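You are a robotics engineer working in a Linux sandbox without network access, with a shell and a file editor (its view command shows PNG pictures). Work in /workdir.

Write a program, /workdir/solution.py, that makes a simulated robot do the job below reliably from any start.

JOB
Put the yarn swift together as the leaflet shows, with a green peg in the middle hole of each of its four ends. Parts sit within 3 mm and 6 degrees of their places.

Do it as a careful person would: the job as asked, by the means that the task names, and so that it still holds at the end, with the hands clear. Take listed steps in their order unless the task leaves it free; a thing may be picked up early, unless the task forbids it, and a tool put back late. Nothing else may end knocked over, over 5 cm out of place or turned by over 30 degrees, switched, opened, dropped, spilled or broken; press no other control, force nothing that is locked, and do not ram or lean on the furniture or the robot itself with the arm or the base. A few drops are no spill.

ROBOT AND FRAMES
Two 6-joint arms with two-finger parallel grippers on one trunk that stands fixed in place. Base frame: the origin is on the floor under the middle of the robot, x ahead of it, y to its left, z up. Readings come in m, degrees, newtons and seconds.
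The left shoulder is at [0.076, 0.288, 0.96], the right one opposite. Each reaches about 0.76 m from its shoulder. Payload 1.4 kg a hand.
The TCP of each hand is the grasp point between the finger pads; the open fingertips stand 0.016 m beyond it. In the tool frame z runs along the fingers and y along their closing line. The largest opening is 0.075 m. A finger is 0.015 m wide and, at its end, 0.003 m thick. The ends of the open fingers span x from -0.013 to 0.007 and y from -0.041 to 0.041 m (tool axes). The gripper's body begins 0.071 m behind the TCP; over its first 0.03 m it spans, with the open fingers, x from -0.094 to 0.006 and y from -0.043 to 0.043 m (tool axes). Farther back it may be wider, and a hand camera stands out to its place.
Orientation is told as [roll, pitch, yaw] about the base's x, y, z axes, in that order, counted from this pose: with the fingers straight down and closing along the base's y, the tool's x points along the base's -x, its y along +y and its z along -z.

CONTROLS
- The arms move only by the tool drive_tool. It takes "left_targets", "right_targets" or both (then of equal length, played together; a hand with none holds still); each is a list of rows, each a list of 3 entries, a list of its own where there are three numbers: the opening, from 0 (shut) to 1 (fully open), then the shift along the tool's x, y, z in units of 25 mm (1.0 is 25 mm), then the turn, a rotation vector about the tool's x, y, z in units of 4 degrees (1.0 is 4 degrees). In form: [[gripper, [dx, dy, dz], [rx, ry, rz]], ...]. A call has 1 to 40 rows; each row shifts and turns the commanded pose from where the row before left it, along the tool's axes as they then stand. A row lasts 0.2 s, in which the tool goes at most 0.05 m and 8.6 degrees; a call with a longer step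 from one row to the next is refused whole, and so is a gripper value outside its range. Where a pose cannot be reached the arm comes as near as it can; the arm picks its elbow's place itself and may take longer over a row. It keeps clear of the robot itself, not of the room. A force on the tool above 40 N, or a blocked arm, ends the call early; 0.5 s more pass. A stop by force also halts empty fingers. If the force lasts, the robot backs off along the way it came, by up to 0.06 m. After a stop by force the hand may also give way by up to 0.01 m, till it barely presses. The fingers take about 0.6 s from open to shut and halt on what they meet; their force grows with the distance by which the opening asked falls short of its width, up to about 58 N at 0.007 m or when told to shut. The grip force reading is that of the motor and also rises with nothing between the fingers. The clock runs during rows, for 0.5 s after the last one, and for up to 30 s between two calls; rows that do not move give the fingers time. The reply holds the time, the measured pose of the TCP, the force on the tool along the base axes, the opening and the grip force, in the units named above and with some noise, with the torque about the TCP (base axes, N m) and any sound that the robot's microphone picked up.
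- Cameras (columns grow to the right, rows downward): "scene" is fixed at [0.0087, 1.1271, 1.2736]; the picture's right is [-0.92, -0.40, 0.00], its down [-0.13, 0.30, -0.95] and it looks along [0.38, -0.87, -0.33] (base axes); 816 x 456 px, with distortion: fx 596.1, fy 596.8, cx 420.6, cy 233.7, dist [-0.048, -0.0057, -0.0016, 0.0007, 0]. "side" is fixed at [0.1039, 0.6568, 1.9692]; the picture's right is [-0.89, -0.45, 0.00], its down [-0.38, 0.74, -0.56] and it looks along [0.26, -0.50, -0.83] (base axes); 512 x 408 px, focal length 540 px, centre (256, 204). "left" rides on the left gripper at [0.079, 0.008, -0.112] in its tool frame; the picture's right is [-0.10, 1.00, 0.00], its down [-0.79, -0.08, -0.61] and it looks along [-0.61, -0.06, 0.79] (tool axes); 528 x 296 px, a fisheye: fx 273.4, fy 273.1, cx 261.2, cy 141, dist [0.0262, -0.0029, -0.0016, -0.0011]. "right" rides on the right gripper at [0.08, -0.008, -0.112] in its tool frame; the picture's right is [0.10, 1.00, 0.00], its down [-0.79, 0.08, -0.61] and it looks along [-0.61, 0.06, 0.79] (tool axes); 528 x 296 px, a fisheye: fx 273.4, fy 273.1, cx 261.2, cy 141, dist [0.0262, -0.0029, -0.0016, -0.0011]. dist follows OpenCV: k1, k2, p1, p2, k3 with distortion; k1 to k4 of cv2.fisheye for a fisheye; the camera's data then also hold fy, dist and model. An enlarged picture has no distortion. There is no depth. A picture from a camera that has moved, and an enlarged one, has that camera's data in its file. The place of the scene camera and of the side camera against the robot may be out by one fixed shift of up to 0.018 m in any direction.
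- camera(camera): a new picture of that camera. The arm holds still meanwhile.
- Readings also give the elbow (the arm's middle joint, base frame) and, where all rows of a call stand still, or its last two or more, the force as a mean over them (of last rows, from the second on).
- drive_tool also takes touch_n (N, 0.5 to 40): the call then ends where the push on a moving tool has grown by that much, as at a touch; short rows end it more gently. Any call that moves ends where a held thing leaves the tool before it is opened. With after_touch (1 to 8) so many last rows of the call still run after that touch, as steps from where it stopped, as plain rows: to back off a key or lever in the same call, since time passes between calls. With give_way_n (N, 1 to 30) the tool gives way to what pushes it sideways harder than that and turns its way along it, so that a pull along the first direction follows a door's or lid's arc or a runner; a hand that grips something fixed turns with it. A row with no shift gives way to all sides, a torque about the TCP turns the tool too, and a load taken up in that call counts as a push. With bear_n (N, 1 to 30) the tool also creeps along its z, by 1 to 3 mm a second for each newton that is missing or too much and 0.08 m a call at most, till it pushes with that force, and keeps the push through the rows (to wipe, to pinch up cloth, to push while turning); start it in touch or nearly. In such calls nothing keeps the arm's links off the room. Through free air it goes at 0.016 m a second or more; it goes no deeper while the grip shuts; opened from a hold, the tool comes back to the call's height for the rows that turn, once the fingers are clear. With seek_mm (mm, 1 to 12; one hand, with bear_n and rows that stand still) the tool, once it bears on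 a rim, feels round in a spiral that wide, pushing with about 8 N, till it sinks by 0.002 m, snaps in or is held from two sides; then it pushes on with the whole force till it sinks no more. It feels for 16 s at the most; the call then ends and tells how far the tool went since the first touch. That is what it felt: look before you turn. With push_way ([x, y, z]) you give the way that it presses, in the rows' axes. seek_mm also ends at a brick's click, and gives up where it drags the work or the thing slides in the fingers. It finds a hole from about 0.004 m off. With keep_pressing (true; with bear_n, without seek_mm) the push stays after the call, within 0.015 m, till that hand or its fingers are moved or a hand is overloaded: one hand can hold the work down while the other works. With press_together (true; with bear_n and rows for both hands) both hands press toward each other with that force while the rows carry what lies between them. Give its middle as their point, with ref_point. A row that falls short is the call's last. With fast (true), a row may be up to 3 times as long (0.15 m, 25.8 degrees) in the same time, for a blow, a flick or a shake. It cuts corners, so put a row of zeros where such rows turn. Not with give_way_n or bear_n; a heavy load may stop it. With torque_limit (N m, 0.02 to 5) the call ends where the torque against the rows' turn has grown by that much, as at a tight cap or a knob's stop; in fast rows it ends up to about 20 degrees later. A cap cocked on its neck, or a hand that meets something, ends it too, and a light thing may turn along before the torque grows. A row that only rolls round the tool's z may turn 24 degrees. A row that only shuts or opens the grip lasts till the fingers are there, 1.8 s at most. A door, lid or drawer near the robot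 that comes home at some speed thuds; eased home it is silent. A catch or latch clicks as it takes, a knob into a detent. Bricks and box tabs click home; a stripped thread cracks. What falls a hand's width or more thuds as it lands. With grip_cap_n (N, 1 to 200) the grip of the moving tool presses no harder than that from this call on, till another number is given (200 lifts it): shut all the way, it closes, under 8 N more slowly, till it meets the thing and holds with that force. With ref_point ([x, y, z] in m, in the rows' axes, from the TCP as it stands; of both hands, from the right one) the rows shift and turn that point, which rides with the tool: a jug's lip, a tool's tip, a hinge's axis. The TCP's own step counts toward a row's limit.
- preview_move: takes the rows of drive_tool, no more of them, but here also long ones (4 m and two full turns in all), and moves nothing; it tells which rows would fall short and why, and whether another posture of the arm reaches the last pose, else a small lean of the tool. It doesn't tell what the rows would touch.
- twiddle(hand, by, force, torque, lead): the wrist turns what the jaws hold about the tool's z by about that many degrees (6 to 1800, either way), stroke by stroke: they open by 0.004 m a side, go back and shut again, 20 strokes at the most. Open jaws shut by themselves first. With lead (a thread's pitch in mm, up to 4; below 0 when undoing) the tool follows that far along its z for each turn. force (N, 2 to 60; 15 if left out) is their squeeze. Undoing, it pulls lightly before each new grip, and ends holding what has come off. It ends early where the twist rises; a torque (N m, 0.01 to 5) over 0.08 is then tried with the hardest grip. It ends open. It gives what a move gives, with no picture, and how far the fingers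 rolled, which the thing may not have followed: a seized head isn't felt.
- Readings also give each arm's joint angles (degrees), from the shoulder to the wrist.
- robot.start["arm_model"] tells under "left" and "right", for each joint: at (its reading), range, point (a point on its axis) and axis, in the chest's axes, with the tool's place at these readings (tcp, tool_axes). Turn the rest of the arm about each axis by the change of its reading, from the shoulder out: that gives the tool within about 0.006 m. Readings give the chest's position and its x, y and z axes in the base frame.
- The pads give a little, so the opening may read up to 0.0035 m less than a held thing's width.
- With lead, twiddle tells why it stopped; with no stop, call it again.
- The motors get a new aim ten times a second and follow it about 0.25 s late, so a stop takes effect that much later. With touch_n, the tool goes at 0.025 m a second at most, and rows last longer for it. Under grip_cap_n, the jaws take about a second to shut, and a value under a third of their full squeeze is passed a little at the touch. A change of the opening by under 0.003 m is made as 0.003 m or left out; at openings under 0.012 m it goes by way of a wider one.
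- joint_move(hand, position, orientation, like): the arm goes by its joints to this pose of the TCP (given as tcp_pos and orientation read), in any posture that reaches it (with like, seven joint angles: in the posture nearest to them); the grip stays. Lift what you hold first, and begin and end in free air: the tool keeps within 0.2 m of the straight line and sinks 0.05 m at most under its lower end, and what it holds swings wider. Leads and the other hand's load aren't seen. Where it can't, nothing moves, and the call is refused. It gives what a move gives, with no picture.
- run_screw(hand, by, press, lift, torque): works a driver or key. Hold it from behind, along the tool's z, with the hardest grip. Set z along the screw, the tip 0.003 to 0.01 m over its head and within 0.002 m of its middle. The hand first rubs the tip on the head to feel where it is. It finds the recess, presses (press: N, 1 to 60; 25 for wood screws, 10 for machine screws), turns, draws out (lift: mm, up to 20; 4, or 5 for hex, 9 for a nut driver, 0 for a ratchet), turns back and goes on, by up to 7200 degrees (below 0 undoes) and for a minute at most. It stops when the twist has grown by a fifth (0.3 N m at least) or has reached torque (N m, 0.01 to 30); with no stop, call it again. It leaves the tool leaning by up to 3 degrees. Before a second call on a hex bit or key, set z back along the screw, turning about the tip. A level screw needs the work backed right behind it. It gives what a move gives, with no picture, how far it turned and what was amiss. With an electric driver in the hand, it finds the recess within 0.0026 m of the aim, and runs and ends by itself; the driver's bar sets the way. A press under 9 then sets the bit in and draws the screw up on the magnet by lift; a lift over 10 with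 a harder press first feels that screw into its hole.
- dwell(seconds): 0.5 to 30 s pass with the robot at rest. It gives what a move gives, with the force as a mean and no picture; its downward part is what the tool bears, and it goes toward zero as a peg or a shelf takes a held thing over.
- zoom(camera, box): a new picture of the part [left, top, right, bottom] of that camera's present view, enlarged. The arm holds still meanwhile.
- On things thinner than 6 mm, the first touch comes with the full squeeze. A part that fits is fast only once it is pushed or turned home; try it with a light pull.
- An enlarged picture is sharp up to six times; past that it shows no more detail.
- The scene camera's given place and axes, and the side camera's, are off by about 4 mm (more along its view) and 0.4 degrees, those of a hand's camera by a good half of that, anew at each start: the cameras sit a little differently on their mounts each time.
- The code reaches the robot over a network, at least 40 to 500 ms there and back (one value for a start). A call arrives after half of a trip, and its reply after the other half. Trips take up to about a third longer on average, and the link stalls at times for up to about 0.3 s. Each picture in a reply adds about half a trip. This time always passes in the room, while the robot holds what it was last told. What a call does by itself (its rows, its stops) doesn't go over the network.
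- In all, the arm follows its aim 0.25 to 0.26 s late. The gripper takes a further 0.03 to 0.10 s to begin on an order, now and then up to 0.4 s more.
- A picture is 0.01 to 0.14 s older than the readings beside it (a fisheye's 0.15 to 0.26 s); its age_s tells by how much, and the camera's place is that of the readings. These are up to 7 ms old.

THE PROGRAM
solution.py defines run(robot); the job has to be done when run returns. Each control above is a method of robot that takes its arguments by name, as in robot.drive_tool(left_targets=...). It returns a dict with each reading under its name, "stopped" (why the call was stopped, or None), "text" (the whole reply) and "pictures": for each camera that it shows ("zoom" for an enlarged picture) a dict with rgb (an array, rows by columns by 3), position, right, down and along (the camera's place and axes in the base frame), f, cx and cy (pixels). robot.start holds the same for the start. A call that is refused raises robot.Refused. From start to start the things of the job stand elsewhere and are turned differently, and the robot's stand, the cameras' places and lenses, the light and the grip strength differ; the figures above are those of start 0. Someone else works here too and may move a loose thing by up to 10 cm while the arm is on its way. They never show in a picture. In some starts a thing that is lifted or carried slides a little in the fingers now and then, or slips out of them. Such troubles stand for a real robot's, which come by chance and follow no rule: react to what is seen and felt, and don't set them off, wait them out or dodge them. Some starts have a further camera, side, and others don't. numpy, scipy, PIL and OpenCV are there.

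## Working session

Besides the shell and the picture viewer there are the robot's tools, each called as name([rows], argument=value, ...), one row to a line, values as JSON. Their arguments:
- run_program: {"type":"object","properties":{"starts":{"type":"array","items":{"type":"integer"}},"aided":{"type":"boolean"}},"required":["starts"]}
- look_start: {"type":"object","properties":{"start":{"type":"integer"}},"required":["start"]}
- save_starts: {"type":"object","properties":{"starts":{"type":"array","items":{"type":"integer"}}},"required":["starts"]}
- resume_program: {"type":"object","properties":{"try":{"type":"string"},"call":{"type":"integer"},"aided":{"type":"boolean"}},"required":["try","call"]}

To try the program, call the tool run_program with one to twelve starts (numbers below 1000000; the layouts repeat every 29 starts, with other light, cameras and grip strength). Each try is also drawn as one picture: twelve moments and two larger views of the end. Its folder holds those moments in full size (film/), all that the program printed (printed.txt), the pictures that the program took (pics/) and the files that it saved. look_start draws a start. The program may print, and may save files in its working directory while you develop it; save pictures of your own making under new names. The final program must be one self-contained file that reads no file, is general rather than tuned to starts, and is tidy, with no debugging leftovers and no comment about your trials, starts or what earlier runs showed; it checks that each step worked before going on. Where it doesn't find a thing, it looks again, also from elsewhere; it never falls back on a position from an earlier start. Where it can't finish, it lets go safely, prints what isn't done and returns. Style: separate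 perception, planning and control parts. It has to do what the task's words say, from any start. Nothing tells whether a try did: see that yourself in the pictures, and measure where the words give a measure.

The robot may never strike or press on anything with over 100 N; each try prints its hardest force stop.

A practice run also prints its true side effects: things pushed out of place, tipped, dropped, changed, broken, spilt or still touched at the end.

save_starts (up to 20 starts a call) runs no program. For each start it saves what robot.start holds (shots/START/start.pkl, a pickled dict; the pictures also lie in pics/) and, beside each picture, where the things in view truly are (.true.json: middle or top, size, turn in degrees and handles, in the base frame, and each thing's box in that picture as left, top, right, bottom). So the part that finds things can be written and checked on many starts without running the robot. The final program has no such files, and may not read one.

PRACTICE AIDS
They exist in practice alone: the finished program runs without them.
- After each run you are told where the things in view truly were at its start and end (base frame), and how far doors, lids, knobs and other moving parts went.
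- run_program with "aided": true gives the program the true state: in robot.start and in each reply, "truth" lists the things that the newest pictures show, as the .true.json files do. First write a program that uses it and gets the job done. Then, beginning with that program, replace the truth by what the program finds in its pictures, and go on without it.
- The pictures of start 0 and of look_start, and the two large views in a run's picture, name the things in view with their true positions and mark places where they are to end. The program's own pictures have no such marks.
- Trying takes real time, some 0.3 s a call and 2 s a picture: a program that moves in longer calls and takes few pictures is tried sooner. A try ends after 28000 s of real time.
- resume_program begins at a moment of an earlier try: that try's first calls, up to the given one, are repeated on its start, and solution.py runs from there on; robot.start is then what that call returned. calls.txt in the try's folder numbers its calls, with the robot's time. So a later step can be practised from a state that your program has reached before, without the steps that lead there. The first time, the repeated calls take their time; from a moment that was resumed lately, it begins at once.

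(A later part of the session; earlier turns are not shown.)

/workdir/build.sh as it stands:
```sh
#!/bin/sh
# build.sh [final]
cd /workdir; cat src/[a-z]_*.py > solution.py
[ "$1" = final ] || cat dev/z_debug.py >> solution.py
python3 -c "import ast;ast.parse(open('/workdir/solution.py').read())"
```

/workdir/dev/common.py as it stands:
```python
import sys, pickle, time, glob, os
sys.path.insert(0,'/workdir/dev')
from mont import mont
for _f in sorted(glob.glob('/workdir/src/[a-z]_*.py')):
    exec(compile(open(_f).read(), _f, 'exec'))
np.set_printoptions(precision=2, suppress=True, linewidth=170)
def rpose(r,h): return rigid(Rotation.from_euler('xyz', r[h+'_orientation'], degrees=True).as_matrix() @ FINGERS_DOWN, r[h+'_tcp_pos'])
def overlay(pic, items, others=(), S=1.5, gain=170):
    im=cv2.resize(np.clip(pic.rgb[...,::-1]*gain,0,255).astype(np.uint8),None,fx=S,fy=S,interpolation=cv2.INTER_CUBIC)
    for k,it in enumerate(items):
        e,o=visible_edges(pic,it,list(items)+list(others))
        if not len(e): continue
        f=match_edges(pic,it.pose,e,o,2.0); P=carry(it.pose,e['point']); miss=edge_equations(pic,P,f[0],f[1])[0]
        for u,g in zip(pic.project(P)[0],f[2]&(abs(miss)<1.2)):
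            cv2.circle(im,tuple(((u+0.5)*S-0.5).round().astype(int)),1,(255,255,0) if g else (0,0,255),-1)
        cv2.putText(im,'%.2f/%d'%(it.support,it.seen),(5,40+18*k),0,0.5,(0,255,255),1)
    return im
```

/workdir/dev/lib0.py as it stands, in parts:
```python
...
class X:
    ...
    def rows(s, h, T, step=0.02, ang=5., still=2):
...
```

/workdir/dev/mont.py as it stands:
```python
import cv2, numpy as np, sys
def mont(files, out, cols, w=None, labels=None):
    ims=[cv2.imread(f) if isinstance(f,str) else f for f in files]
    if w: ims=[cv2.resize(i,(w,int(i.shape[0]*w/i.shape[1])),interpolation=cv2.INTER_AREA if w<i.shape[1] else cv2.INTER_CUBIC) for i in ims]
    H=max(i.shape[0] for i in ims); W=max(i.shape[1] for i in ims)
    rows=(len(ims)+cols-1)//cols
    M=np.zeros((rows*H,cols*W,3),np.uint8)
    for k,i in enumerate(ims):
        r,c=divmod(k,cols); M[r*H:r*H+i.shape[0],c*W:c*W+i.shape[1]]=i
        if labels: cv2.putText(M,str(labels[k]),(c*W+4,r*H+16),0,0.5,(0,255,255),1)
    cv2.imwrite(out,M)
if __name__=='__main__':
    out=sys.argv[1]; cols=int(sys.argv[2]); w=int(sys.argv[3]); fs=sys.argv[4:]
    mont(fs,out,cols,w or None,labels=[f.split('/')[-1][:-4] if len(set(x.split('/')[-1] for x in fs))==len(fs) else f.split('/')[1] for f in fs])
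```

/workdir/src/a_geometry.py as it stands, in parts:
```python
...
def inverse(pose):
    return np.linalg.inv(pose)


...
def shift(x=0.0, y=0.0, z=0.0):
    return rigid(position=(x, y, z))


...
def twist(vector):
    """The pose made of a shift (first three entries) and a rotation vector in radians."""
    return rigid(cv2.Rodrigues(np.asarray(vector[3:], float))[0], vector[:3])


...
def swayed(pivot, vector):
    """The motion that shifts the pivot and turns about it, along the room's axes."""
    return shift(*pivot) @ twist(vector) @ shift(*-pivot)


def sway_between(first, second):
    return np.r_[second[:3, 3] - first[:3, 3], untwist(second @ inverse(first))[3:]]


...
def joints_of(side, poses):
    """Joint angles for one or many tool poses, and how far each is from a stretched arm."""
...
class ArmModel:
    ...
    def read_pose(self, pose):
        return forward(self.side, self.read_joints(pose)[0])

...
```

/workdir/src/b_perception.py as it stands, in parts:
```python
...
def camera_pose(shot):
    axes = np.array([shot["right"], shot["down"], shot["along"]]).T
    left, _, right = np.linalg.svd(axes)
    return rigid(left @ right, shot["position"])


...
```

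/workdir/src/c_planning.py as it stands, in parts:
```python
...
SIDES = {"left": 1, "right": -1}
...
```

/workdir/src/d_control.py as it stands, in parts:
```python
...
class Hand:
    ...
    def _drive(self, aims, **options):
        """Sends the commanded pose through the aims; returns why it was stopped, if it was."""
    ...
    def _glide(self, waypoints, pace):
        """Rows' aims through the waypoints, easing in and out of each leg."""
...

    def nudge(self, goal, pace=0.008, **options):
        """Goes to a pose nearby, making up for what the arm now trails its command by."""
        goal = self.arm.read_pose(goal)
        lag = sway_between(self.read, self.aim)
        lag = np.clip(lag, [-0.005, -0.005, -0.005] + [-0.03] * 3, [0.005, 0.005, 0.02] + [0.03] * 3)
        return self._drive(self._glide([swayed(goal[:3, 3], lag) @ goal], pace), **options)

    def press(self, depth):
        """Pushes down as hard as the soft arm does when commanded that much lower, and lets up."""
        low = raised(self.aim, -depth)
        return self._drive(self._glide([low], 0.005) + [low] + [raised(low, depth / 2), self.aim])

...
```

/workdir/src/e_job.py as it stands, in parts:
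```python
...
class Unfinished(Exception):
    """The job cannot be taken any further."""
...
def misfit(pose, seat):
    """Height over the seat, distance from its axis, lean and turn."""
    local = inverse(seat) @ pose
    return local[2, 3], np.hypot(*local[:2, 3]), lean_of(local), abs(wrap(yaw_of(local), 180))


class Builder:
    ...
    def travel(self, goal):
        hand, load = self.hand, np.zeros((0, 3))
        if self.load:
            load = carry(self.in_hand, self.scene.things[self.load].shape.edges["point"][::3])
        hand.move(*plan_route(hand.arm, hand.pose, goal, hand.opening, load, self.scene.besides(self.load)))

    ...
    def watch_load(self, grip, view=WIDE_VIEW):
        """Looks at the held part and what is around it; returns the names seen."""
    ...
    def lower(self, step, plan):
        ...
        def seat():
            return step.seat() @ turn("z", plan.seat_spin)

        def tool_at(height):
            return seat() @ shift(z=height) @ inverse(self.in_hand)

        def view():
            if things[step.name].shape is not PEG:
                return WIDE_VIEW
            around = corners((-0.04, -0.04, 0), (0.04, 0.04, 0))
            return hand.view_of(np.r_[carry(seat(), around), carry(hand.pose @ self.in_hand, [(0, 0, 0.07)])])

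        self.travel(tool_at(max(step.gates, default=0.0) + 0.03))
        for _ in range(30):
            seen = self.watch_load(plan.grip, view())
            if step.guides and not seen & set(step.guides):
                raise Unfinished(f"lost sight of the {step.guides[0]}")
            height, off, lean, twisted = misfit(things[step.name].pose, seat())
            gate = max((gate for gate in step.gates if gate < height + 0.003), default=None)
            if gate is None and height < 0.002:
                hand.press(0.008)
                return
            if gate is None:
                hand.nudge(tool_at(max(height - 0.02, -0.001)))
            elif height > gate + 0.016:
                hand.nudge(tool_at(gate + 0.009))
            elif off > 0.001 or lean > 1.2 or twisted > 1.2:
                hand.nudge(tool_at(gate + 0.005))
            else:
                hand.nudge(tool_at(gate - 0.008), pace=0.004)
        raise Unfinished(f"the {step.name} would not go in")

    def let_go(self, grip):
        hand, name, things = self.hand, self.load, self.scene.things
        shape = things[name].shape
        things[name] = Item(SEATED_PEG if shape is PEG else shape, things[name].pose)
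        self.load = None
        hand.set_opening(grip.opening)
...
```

```bash
cd /workdir && cat > dev/fr.py <<'EOF'
from common import *
def series(folder):
    D=pickle.load(open(folder+'/rec.pkl','rb')); out={}
    for side in SIDES:
        aim=rpose(D['start'],side); rows=[]
        mount=inverse(aim)@camera_pose(D['start']['pictures'][side])
        for n,(name,kw,r) in enumerate(D['calls']):
            if name=='drive_tool' and side+'_targets' in kw:
                path=[joints_of(side,aim)[0]]
                for g,d,w in kw[side+'_targets']:
                    aim=aim@twist(np.r_[np.array(d)*0.025,np.radians(np.array(w)*4)]); path.append(joints_of(side,aim)[0])
                read=rpose(r,side)
                rows.append([n+1,np.array(path),joints_of(side,read)[0],aim,read,r,None])
                if r['stopped']: aim=read
            if name=='zoom' and kw['camera']==side:
                rows[-1][6]=joints_of(side,camera_pose(r['pictures']['zoom'])@inverse(mount))[0]
        out[side]=rows
    return out
if __name__=='__main__':
    S=series(sys.argv[1])[sys.argv[2]]; last=None
    f=lambda v:' '.join('%5.2f'%x for x in v)
    for n,path,q,aim,read,r,qc in S[int(sys.argv[3]):int(sys.argv[4])]:
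        if qc is None: continue
        qj=np.array(r[sys.argv[2]+'_joint angles'])[[0,1,3,4,5,6]]
        print('%3d'%n,'dcmd',f(path[-1]-path[0]),'| e',f(qc-path[-1]),'| tcp-cam',f(q-qc),'| j-cam',f(qj-qc-[0,0,0,0,90,0]))
EOF
python3 dev/fr.py runs/012_start0 left 20 42; python3 - <<'EOF'
import pickle
D=pickle.load(open('/workdir/runs/012_start0/rec.pkl','rb'))
print(D['calls'][50][2]); print(D['calls'][51][2])
EOF
```

```text
 41 dcmd -0.14 -5.65 -2.45  7.82 -0.10 -0.13 | e  0.13  0.69  0.53  0.25 -0.17 -0.06 | tcp-cam -0.05  0.09 -0.15  0.10  0.02 -0.00 | j-cam 26.59  0.07 -0.12  0.10 -0.02  0.00
 43 dcmd -19.75 21.11 -42.66 28.35 -12.87 -56.25 | e  0.16 -0.38  0.48  0.52  0.40 -0.03 | tcp-cam  0.06  0.26 -0.45  0.13  0.03 -0.05 | j-cam 66.01  0.23 -0.41  0.08 -0.03 -0.09
 45 dcmd -1.00  0.85  3.74 -5.67 -0.60  0.86 | e  0.09 -0.03  0.18  0.47  0.18 -0.12 | tcp-cam  0.05  0.13 -0.18 -0.07  0.06 -0.07 | j-cam 68.08  0.13 -0.25 -0.01 -0.00 -0.06
 47 dcmd -0.05 -0.15  0.68 -0.52  0.35  0.31 | e  0.10  0.11  0.44  0.44 -0.12 -0.39 | tcp-cam  0.08  0.21 -0.32  0.06 -0.04 -0.12 | j-cam 68.11  0.14 -0.29  0.05  0.06 -0.09
 49 dcmd -0.06 -0.00 -0.55  0.28  0.41  0.28 | e  0.05  0.11  0.44  0.56 -0.03 -0.12 | tcp-cam  0.12  0.14 -0.14 -0.10 -0.02 -0.09 | j-cam 68.32  0.14 -0.23 -0.05  0.04 -0.15
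 51 dcmd  0.02  1.07  1.06 -2.20  0.03 -0.22 | e  0.10 -0.51  0.04  1.02 -0.04  0.08 | tcp-cam  0.04  0.18 -0.29  0.05  0.00 -0.02 | j-cam 68.25  0.09 -0.20 -0.01  0.03 -0.03
 53 dcmd -0.03 -0.15 -1.25  2.13  0.17 -0.24 | e  0.12 -0.43  1.13 -0.19 -0.20 -0.08 | tcp-cam  0.03  0.14 -0.22 -0.03  0.03 -0.05 | j-cam 68.26  0.16 -0.24 -0.03  0.02 -0.13
 55 dcmd -0.06 -0.03 -1.24  1.39  0.22  0.22 | e  0.02 -0.22  0.62  0.08  0.19 -0.19 | tcp-cam  0.09  0.12 -0.14 -0.06 -0.04 -0.09 | j-cam 68.52  0.08 -0.09 -0.09  0.01 -0.14
 57 dcmd -0.11 -0.08  0.24 -0.10 -0.23  0.18 | e  0.15 -0.01  0.22  0.41  0.08 -0.35 | tcp-cam  0.01  0.16 -0.23 -0.04  0.05 -0.10 | j-cam 68.60  0.15 -0.24 -0.02  0.05 -0.06
 59 dcmd -0.16  0.75  1.66 -2.55  0.20  0.23 | e  0.27 -0.50 -0.26  1.23 -0.02 -0.33 | tcp-cam  0.01  0.18 -0.26 -0.01  0.03 -0.06 | j-cam 68.63  0.20 -0.32  0.01  0.05 -0.01
 61 dcmd -0.14  0.79 -0.03 -0.35  0.23 -0.07 | e  0.30 -1.22 -0.19  1.47 -0.08 -0.02 | tcp-cam  0.06  0.15 -0.22 -0.03 -0.01 -0.05 | j-cam 68.85  0.22 -0.26  0.02 -0.02 -0.05
 63 dcmd -0.14 -0.50 -2.10  3.13  0.13 -0.30 | e  0.08 -0.46  0.86 -0.16  0.18  0.20 | tcp-cam  0.05  0.27 -0.43  0.15  0.02 -0.09 | j-cam 69.51  0.15 -0.20  0.02 -0.01 -0.08
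 65 dcmd  0.13 -0.41 -0.56  0.79 -0.15 -0.12 | e  0.04  0.01  0.41  0.32  0.28  0.08 | tcp-cam  0.05  0.13 -0.18 -0.01  0.00 -0.09 | j-cam 69.42  0.10 -0.20 -0.05  0.05 -0.13
 67 dcmd  0.09 -0.41  0.28 -0.37 -0.06  0.11 | e -0.03  0.32 -0.09  0.78  0.23  0.03 | tcp-cam  0.09  0.27 -0.39  0.08  0.00 -0.16 | j-cam 69.30  0.19 -0.28 -0.04  0.06 -0.09
 69 dcmd  0.08  0.59  1.87 -2.76  0.08  0.13 | e -0.03 -0.16 -0.80  1.60  0.03 -0.07 | tcp-cam  0.06  0.22 -0.30  0.01  0.01 -0.07 | j-cam 69.22  0.18 -0.24 -0.01 -0.02 -0.12
 71 dcmd  0.00 -0.27 -0.95  1.80  0.43  0.01 | e -0.02  0.04  0.16 -0.08 -0.36 -0.10 | tcp-cam  0.04  0.19 -0.27 -0.01  0.05 -0.06 | j-cam 69.21  0.15 -0.25 -0.03  0.04 -0.10
 73 dcmd -0.01 -0.27 -0.90  1.64  0.43  0.04 | e -0.01  0.42 -0.26  0.81 -0.02  0.15 | tcp-cam  0.00  0.15 -0.01 -0.17  0.04 -0.06 | j-cam 69.21  0.15 -0.04 -0.16  0.07 -0.10
 75 dcmd  0.01 -0.31  0.19 -0.78 -0.33 -0.21 | e -0.10  0.65 -0.35  0.74  0.17  0.19 | tcp-cam  0.08  0.18 -0.29  0.01 -0.03 -0.07 | j-cam 69.29  0.13 -0.23 -0.00  0.01 -0.12
 77 dcmd -0.01  0.73  1.46 -2.19 -0.19 -0.07 | e -0.14  0.01 -0.63  1.24  0.35  0.29 | tcp-cam  0.06  0.12 -0.21 -0.05  0.04 -0.03 | j-cam 69.44  0.14 -0.32  0.08  0.01 -0.05
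 79 dcmd -0.04 -0.23 -1.14  1.89 -0.09 -0.09 | e  0.03  0.07  0.76 -0.14  0.17  0.12 | tcp-cam  0.05  0.13 -0.11 -0.15 -0.00 -0.11 | j-cam 69.21  0.20 -0.27 -0.03 -0.02 -0.10
 81 dcmd -0.17 -0.30 -1.04  1.24  0.21  0.23 | e -0.03  0.32  0.56  0.16  0.21  0.05 | tcp-cam  0.19  0.21 -0.41  0.16 -0.00 -0.07 | j-cam 69.44  0.15 -0.33  0.12  0.03 -0.06
{'stopped': None, 'time_s': 80.7, 'left_tcp_pos': [0.4544, 0.0286, 0.8194], 'left_orientation': [1.7, -17.4, -89.4], 'left_force': [0.7, 0.3, 0.4], 'left_wrist_torque': [-0.04, -0.03, -0.02], 'left_gripper_width': 0.0331, 'left_grasp_force': 58.2, 'left_joint angles': [34.1, 47.4, 0.0, 73.6, 47.4, 76.8, -53.7], 'left_elbow': [0.2379, 0.1798, 1.1389], 'right_tcp_pos': [0.2433, -0.337, 1.0152], 'right_orientation': [1.3, -8.5, -0.4], 'right_force': [0.2, -0.5, 0.8], 'right_wrist_torque': [0.05, 0.02, -0.01], 'right_gripper_width': 0.0751, 'right_grasp_force': 0.0, 'right_joint angles': [-11.4, -15.8, 0.0, 109.2, 78.5, 87.1, -10.9], 'right_elbow': [0.0091, -0.2899, 1.214], "left joints allow a turn about the tool's z of": [60.0, -180.0], 'chest position': [0.0001, 0.0001, 0.9601], 'chest axes': [[1.0, 0.0, 0.0], [0.0, 1.0, 0.0], [0.0, 0.0, 1.0]], 'truth': [{'name': 'swift base', 'centre': [0.454, -0.029, 0.77], 'size': [0.24, 0.034, 0.06], 'yaw': -1.0, 'tilt': 0, 'foot_top_z': [0.74, 0.8]}, {'name': 'dark cross foot', 'centre': [0.455, -0.031, 0.8], 'size': [0.24, 0.034, 0.018], 'yaw': -91.0, 'tilt': 179, 'foot_top_z': [0.79, 0.809]}, {'name': 'bearing disc', 'centre': [0.653, -0.287, 0.752], 'size': [0.048, 0.048, 0.012], 'yaw': -36.0, 'tilt': 0, 'foot_top_z': [0.746, 0.758]}, {'name': 'swift arm', 'centre': [0.505, 0.273, 0.763], 'size': [0.32, 0.034, 0.018], 'yaw': -14.0, 'tilt': 0, 'foot_top_z': [0.754, 0.772]}, {'name': 'swift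 arm', 'centre': [0.524, 0.351, 0.763], 'size': [0.32, 0.034, 0.018], 'yaw': -14.0, 'tilt': 180, 'foot_top_z': [0.754, 0.772]}, {'name': 'green yarn peg', 'centre': [0.411, -0.324, 0.798], 'size': [0.016, 0.016, 0.102], 'yaw': -84.0, 'tilt': 0, 'foot_top_z': [0.747, 0.849]}, {'name': 'green yarn peg', 'centre': [0.421, -0.423, 0.798], 'size': [0.016, 0.016, 0.102], 'yaw': -84.0, 'tilt': 0, 'foot_top_z': [0.747, 0.849]}, {'name': 'green yarn peg', 'centre': [0.51, -0.313, 0.798], 'size': [0.016, 0.016, 0.102], 'yaw': -84.0, 'tilt': 0, 'foot_top_z': [0.747, 0.849]}, {'name': 'green yarn peg', 'centre': [0.521, -0.412, 0.798], 'size': [0.016, 0.016, 0.102], 'yaw': -84.0, 'tilt': 0, 'foot_top_z': [0.747, 0.849]}, {'name': 'swift bar board', 'centre': [0.505, 0.273, 0.747], 'size': [0.25, 0.33, 0.014], 'yaw': -104.0, 'tilt': 0, 'foot_top_z': [0.74, 0.754]}, {'name': 'swift peg board', 'centre': [0.516, -0.373, 0.752], 'size': [0.25, 0.33, 0.024], 'yaw': -84.0, 'tilt': 0, 'foot_top_z': [0.74, 0.764]}, {'name': 'yarn swift leaflet', 'centre': [0.843, -0.118, 0.873], 'size': [0.42, 0.193, 0.265], 'yaw': -95.0, 'tilt': 0, 'foot_top_z': [0.74, 1.005]}, {'name': 'descant parts board', 'centre': [0.625, 0.277, 0.514], 'size': [0.19, 0.22, 0.027], 'yaw': -90.0, 'tilt': 0, 'foot_top_z': [0.501, 0.528]}, {'name': 'brown body joint', 'centre': [0.622, 0.322, 0.527], 'size': [0.024, 0.024, 0.18], 'yaw': -90.0, 'tilt': 90, 'foot_top_z': [0.514, 0.54]}, {'name': 'closet door', 'centre': [0.377, -0.766, 1.056], 'handles': [[0.01, -0.724, 1.0]], 'moves': 'slides', 'axis': [1.0, 0.0, 0.0], 'now': 0.88, 'shut_open': [0.0, 0.88]}], 'pictures': {}}
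{'stopped': None, '1.00 times; it has an f, cx and cy of its own': '', 'truth': [{'name': 'swift base', 'centre': [0.454, -0.029, 0.77], 'size': [0.24, 0.034, 0.06], 'yaw': -1.0, 'tilt': 0, 'foot_top_z': [0.74, 0.8]}, {'name': 'dark cross foot', 'centre': [0.455, -0.031, 0.8], 'size': [0.24, 0.034, 0.018], 'yaw': -91.0, 'tilt': 179, 'foot_top_z': [0.79, 0.809]}, {'name': 'bearing disc', 'centre': [0.653, -0.287, 0.752], 'size': [0.048, 0.048, 0.012], 'yaw': -36.0, 'tilt': 0, 'foot_top_z': [0.746, 0.758]}, {'name': 'swift arm', 'centre': [0.505, 0.273, 0.763], 'size': [0.32, 0.034, 0.018], 'yaw': -14.0, 'tilt': 0, 'foot_top_z': [0.754, 0.772]}, {'name': 'swift arm', 'centre': [0.524, 0.351, 0.763], 'size': [0.32, 0.034, 0.018], 'yaw': -14.0, 'tilt': 180, 'foot_top_z': [0.754, 0.772]}, {'name': 'green yarn peg', 'centre': [0.411, -0.324, 0.798], 'size': [0.016, 0.016, 0.102], 'yaw': -84.0, 'tilt': 0, 'foot_top_z': [0.747, 0.849]}, {'name': 'green yarn peg', 'centre': [0.421, -0.423, 0.798], 'size': [0.016, 0.016, 0.102], 'yaw': -84.0, 'tilt': 0, 'foot_top_z': [0.747, 0.849]}, {'name': 'green yarn peg', 'centre': [0.51, -0.313, 0.798], 'size': [0.016, 0.016, 0.102], 'yaw': -84.0, 'tilt': 0, 'foot_top_z': [0.747, 0.849]}, {'name': 'green yarn peg', 'centre': [0.521, -0.412, 0.798], 'size': [0.016, 0.016, 0.102], 'yaw': -84.0, 'tilt': 0, 'foot_top_z': [0.747, 0.849]}, {'name': 'swift bar board', 'centre': [0.505, 0.273, 0.747], 'size': [0.25, 0.33, 0.014], 'yaw': -104.0, 'tilt': 0, 'foot_top_z': [0.74, 0.754]}, {'name': 'swift peg board', 'centre': [0.516, -0.373, 0.752], 'size': [0.25, 0.33, 0.024], 'yaw': -84.0, 'tilt': 0, 'foot_top_z': [0.74, 0.764]}, {'name': 'yarn swift leaflet', 'centre': [0.843, -0.118, 0.873], 'size': [0.42, 0.193, 0.265], 'yaw': -95.0, 'tilt': 0, 'foot_top_z':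 [0.74, 1.005]}, {'name': 'descant parts board', 'centre': [0.625, 0.277, 0.514], 'size': [0.19, 0.22, 0.027], 'yaw': -90.0, 'tilt': 0, 'foot_top_z': [0.501, 0.528]}, {'name': 'brown body joint', 'centre': [0.622, 0.322, 0.527], 'size': [0.024, 0.024, 0.18], 'yaw': -90.0, 'tilt': 90, 'foot_top_z': [0.514, 0.54]}, {'name': 'closet door', 'centre': [0.377, -0.766, 1.056], 'handles': [[0.01, -0.724, 1.0]], 'moves': 'slides', 'axis': [1.0, 0.0, 0.0], 'now': 0.88, 'shut_open': [0.0, 0.88]}], 'pictures': {'zoom': {'position': array([0.4571, 0.1385, 0.9009]), 'right': array([ 0.9955, -0.0742,  0.0576]), 'down': array([-0.0898, -0.5711,  0.8159]), 'along': array([-0.0277, -0.8175, -0.5752]), 'f': 273.3, 'cx': 265.2, 'cy': 258.7, 'age_s': 0.172}}}
```

```bash
cd /workdir && python3 - <<'EOF'
p='src/d_control.py'; s=open(p).read()
old=s[s.index("    def nudge("):s.index("    def press(")]
new='''    def nudge(self, goal, pace=0.008, stir=0.0):
        """Goes to a pose nearby, making up for what the arm now trails its command by.

        With stir it then circles by that much, which frees a part that has caught on a rim.
        """
        goal = self.arm.read_pose(goal)
        lag = sway_between(self.read, self.aim)
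        lag = np.clip(lag, [-0.005, -0.005, -0.005] + [-0.03] * 3, [0.005, 0.005, 0.02] + [0.03] * 3)
        aims = self._glide([swayed(goal[:3, 3], lag) @ goal], pace)
        if stir:
            angles = np.linspace(0, 4 * np.pi, 17)[1:]
            aims += [shift(*radius * np.array([np.cos(angle), np.sin(angle)])) @ aims[-1]
                     for angle, radius in zip(angles, stir * np.sqrt(abs(np.sin(angles / 4))))]
        return self._drive(aims)

'''
s=s.replace(old,new); open(p,'w').write(s)
p='src/e_job.py'; s=open(p).read()
old=s[s.index("        self.travel(tool_at(max(step.gates"):s.index('        raise Unfinished(f"the {step.name} would not go in")')]
new='''        self.travel(tool_at(max(step.gates, default=0.0) + 0.03))
        corrections = 0
        for _ in range(30):
            seen = self.watch_load(plan.grip, view())
            if step.guides and not seen & set(step.guides):
                raise Unfinished(f"lost sight of the {step.guides[0]}")
            height, off, lean, twisted = misfit(things[step.name].pose, seat())
            gate = max((gate for gate in step.gates if gate < height + 0.003), default=None)
            error = max(off / 0.001, lean / 1.2, twisted / 1.5)
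            if gate is None and height < 0.002:
                hand.press(0.008)
                return
            if gate is None:
                hand.nudge(tool_at(max(height - 0.02, -0.001)))
            elif height > gate + 0.016:
                hand.nudge(tool_at(gate + 0.009))
            elif height < gate + 0.0005 and error < 2.2:
                hand.nudge(tool_at(height - 0.002), stir=0.003)
            elif error > min(1 + 0.3 * corrections, 2):
                hand.nudge(tool_at(max(height, gate + 0.004)))
                corrections += 1
            else:
                hand.nudge(tool_at(gate - 0.007), pace=0.004)
                corrections = 0
'''
s=s.replace(old,new); open(p,'w').write(s)
EOF
./build.sh; cat > dev/tr.sh <<'EOF'
#!/bin/sh
# tr.sh START [from-pattern] : newest trace of a start
f=$(ls -d /workdir/runs/*_start$1 | tail -1)/trace.txt
sed -n "/${2:-.}/,\$p" $f | grep -v -E "^ +(nudge|jaw|errors)" | cut -c1-${3:-150}
EOF
chmod +x dev/tr.sh
```

```text
(no output)
```

run_program(starts=[0], aided=true)

```text
start 0: the program ran to its end; ended at 188 s after 122 calls; force stops 0; side effects: swift arm is still touched; picture: runs/013_start0/film.png
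truly, at the start (base frame, m): swift base middle [0.494, -0.008, 0.77], turned -12.0 degrees; dark cross foot middle [0.486, 0.196, 0.763], turned -14.0 degrees; bearing disc middle [0.653, -0.287, 0.752], turned -36.0 degrees; swift arm middle [0.505, 0.273, 0.763], turned -14.0 degrees; swift arm middle [0.524, 0.351, 0.763], turned -14.0 degrees; green yarn peg middle [0.411, -0.324, 0.798], turned -84.0 degrees; green yarn peg middle [0.421, -0.423, 0.798], turned -84.0 degrees; green yarn peg middle [0.51, -0.313, 0.798], turned -84.0 degrees; green yarn peg middle [0.521, -0.412, 0.798], turned -84.0 degrees; closet door middle [0.377, -0.766, 1.056], slid to 0.88 (shut 0.0, open 0.88); swift bar board middle [0.505, 0.273, 0.747], turned -104.0 degrees; swift peg board middle [0.516, -0.373, 0.752], turned -84.0 degrees
truly, at the end (base frame, m): swift base middle [0.462, -0.027, 0.77], turned -2.0 degrees; dark cross foot middle [0.461, -0.027, 0.749], turned -92.0 degrees; bearing disc middle [0.462, -0.027, 0.764], turned 21.0 degrees; swift arm middle [0.281, 0.34, 0.997], turned -2.0 degrees; swift arm middle [0.524, 0.351, 0.763], turned -14.0 degrees; green yarn peg middle [0.41, -0.324, 0.798], turned -84.0 degrees; green yarn peg middle [0.421, -0.423, 0.798], turned -84.0 degrees; green yarn peg middle [0.51, -0.313, 0.798], turned -84.0 degrees; green yarn peg middle [0.521, -0.412, 0.798], turned -84.0 degrees; swift peg board middle [0.516, -0.373, 0.752], turned -84.0 degrees; swift bar board middle [0.505, 0.273, 0.747], turned -104.0 degrees
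truly, parts that move: closet door slides from 0 (shut) to 880 (open) mm: 880 at the start, 880 to 880 on the way, 880 at the end
Trying again: the disc was not where it had been.
Not finished: lost sight of the base.
```

```bash
cd /workdir && dev/tr.sh 0 "STEP cross" | head -120
```

```text
STEP cross foot seat [0.451 -0.031 0.749] yaw 90
TAKE cross foot #32 t=53.5 left tilt 15 x-65 spins 0 180 cost 5 at [0.478 0.195 0.763]
  #35 l ft97 lo95 up97 W[-5 1] grasp[-5.9 -5.2 62.3][0.0 0.0 0.2]
  #37 l ft97 lo96 up96 W[-5 1] grasp[2.9 0.0 33.5][0.2 -0.7 -0.1]
  #39 l ft99 lo61 up92 W[-6 1] grasp[-1.0 0.8 1.3][-0.1 0.2 -0.1]
  #42 l ft99 lo95 up97 W[-5 1] seat[-228.7 28.4 45.8][-1.0 1.0 77.2] hand[0.6 0.8 -1.7][0.2 -0.2 -0.7]
  #44 l ba99 ft99 W[-9 -7] seat[-9.7 5.3 77.3][-0.4 4.8 0.8] hand[-0.0 1.3 -5.8][0.2 4.1 -0.3]
  #46 l ba98 ft97 W[-9 -6] seat[0.8 -2.1 53.2][-0.4 0.5 -0.4] hand[0.0 1.3 -5.9][0.1 4.0 -0.3]
  #48 l ba99 ft96 W[-8 -5] seat[1.6 -2.2 53.8][0.1 -0.1 -0.5] hand[0.0 1.3 -5.9][0.1 4.1 -0.3]
  #50 l ba99 ft96 W[-7 -5] seat[-0.0 0.1 56.6][0.0 -0.3 0.1] hand[-0.0 1.3 -5.9][0.1 4.1 -0.3]
  #52 l ba99 ft98 W[-8 -5] seat[0.5 2.0 50.1][0.4 -0.6 0.2] hand[0.0 1.3 -5.9][0.1 4.1 -0.3]
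  #54 l ba99 ft96 W[-8 -6] seat[-0.5 0.8 44.8][-0.2 -0.0 0.3] hand[0.0 1.3 -5.9][0.0 4.1 -0.3]
  #56 l ba98 ft97 W[-8 -6] seat[-0.9 0.1 29.1][0.4 0.0 0.3] hand[-0.0 1.3 -6.0][0.0 4.1 -0.3]
  #58 l ba98 ft89 W[-7 -6] seat[-0.2 0.1 11.2][0.3 0.2 0.2] hand[-0.0 1.3 -6.0][0.1 4.1 -0.3]
  #60 l ba98 ft92 W[-7 -5] seat[0.2 0.2 0.8][-0.0 -0.3 -0.1] hand[0.0 1.3 -5.7][0.1 3.9 -0.3]
  #64 l ba90 ft98 sits[0.0 0.3 0.6 0.1]
STEP disc seat [0.447 -0.037 0.764] yaw -1
TAKE disc #64 t=96.3 right tilt 35 x-9 spins 345 45 cost 25 at [0.647 -0.302 0.752]
  #68 r di99 grasp[-7.0 -19.1 53.8][-0.5 0.0 -0.3]
  #70 r di99 grasp[0.2 -0.6 23.8][0.1 0.1 -0.1]
  #72 r di80 grasp[0.6 0.9 3.4][0.2 -0.2 -0.1]
  #74 r 
SEARCH disc
  #76 r ba96 p197 di99 grasp[-110.7 4.2 191.4][-0.2 15.0 1.3]
      ba[0.464 -0.032 0.749]y-4l0.0 p1[0.510 -0.316 0.764]y-0l0.3 di[0.654 -0.294 0.752]y-0l0.0
TAKE disc #76 t=118.1 right tilt 35 x-9 spins 345 45 cost 25 at [0.654 -0.294 0.752]
  #79 r di99 grasp[-5.3 -6.1 62.6][-0.1 0.2 -0.1]
  #81 r di99 grasp[2.4 -1.8 23.0][-0.1 -0.3 -0.2]
  #83 r di95 grasp[0.4 0.4 5.8][0.1 -0.1 0.3]
  #85 r di55 grasp[-0.5 -0.4 -0.0][-0.1 0.1 -0.1]
  #88 r di97 seat[-24.8 -320.5 20.8][0.2 0.7 -56.4] hand[0.5 2.8 0.5][0.1 0.4 0.1]
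  #90 r ba88 ft69 di90 seat[2.6 1.2 70.0][-0.2 0.1 -0.4] hand[-0.1 2.8 0.8][0.2 0.4 0.1]
  #92 r ba90 ft64 di92 seat[0.6 2.7 56.1][-0.0 -0.6 0.3] hand[-0.3 2.8 0.9][0.2 0.3 0.1]
  #94 r ba94 di94 seat[-2.2 0.4 55.5][0.1 -0.1 -0.1] hand[-0.4 2.8 0.9][0.2 0.3 0.1]
  #96 r ba90 di91 seat[0.3 0.2 55.6][0.1 -0.0 0.3] hand[-0.3 2.8 0.9][0.2 0.3 0.1]
  #98 r ba92 di95 W[7 -4] seat[0.8 -0.2 42.1][-0.0 -0.4 0.2] hand[-0.4 2.8 0.9][0.2 0.4 0.1]
  #100 r ba89 di85 seat[-2.6 0.2 34.3][0.1 0.6 -0.3] hand[-0.6 2.8 1.0][0.3 0.5 0.1]
  #102 r ba76 di90 W[8 -3] seat[-0.9 -0.3 16.1][-0.4 0.5 -0.2] hand[-0.2 2.6 0.7][-0.1 0.7 0.1]
  #104 r ba66 di69 W[8 -4] seat[-0.6 0.1 0.6][0.2 -0.6 0.0] hand[-0.2 2.7 0.8][0.2 0.1 0.1]
  #108 r ba95 di94 W[6 -5] sits[1.3 1.7 0.6 44.8]
STEP lower arm seat [0.469 -0.031 0.779] yaw -3
TAKE lower arm #108 t=159.6 left tilt 15 x-45 spins 0 0 cost 1 at [0.500 0.274 0.763]
  #112 l lo99 up99 W[-4 1] grasp[-6.3 1.1 67.0][0.1 0.5 1.0]
  #114 l lo99 up99 W[-5 1] grasp[3.6 0.7 29.9][0.1 -0.5 0.0]
  #116 l lo97 up99 W[-6 1] grasp[0.7 -0.8 1.7][-0.1 -0.1 -0.3]
  #119 l lo99 up99 W[-5 1] seat[7.3 306.7 16.5][-0.3 1.7 -9.3] hand[-0.2 1.6 -1.3][0.1 -0.1 0.0]
  #121 l lo98 W[-2 -3] seat[-3.6 2.0 56.7][0.1 0.7 -0.3] hand[-0.0 1.7 -1.4][0.2 -0.1 0.0]
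END real 218s cpu 16s calls 122
```

```bash
cd /workdir && python3 dev/replay.py 0 74 85:-1 96:-1 104:-1 121 119:-1 | cut -c1-300
```

```text
Trying again: the disc was not where it had been.
Not finished: lost sight of the base.
74 [['0.50/113/m60']]
85 [['0.55/113/m60']]
96 [['0.93/282/m119', '0.31/203/m28', '0.91/78/m55'], ['0.90/304/m119', '0.91/78/m55']]
104 [['0.66/216/m59', '0.35/141/m1', '0.69/61/m7'], ['0.66/215/m65', '0.69/61/m7']]
121 [['0.40/223/m0'], ['0.42/223/m0'], ['0.00/0/m0', '0.42/223/m0', '0.98/296/m80', '0.00/0/m0'], ['0.98/296/m80']]
119 [['0.99/296/m83', '0.99/257/m62']]
```

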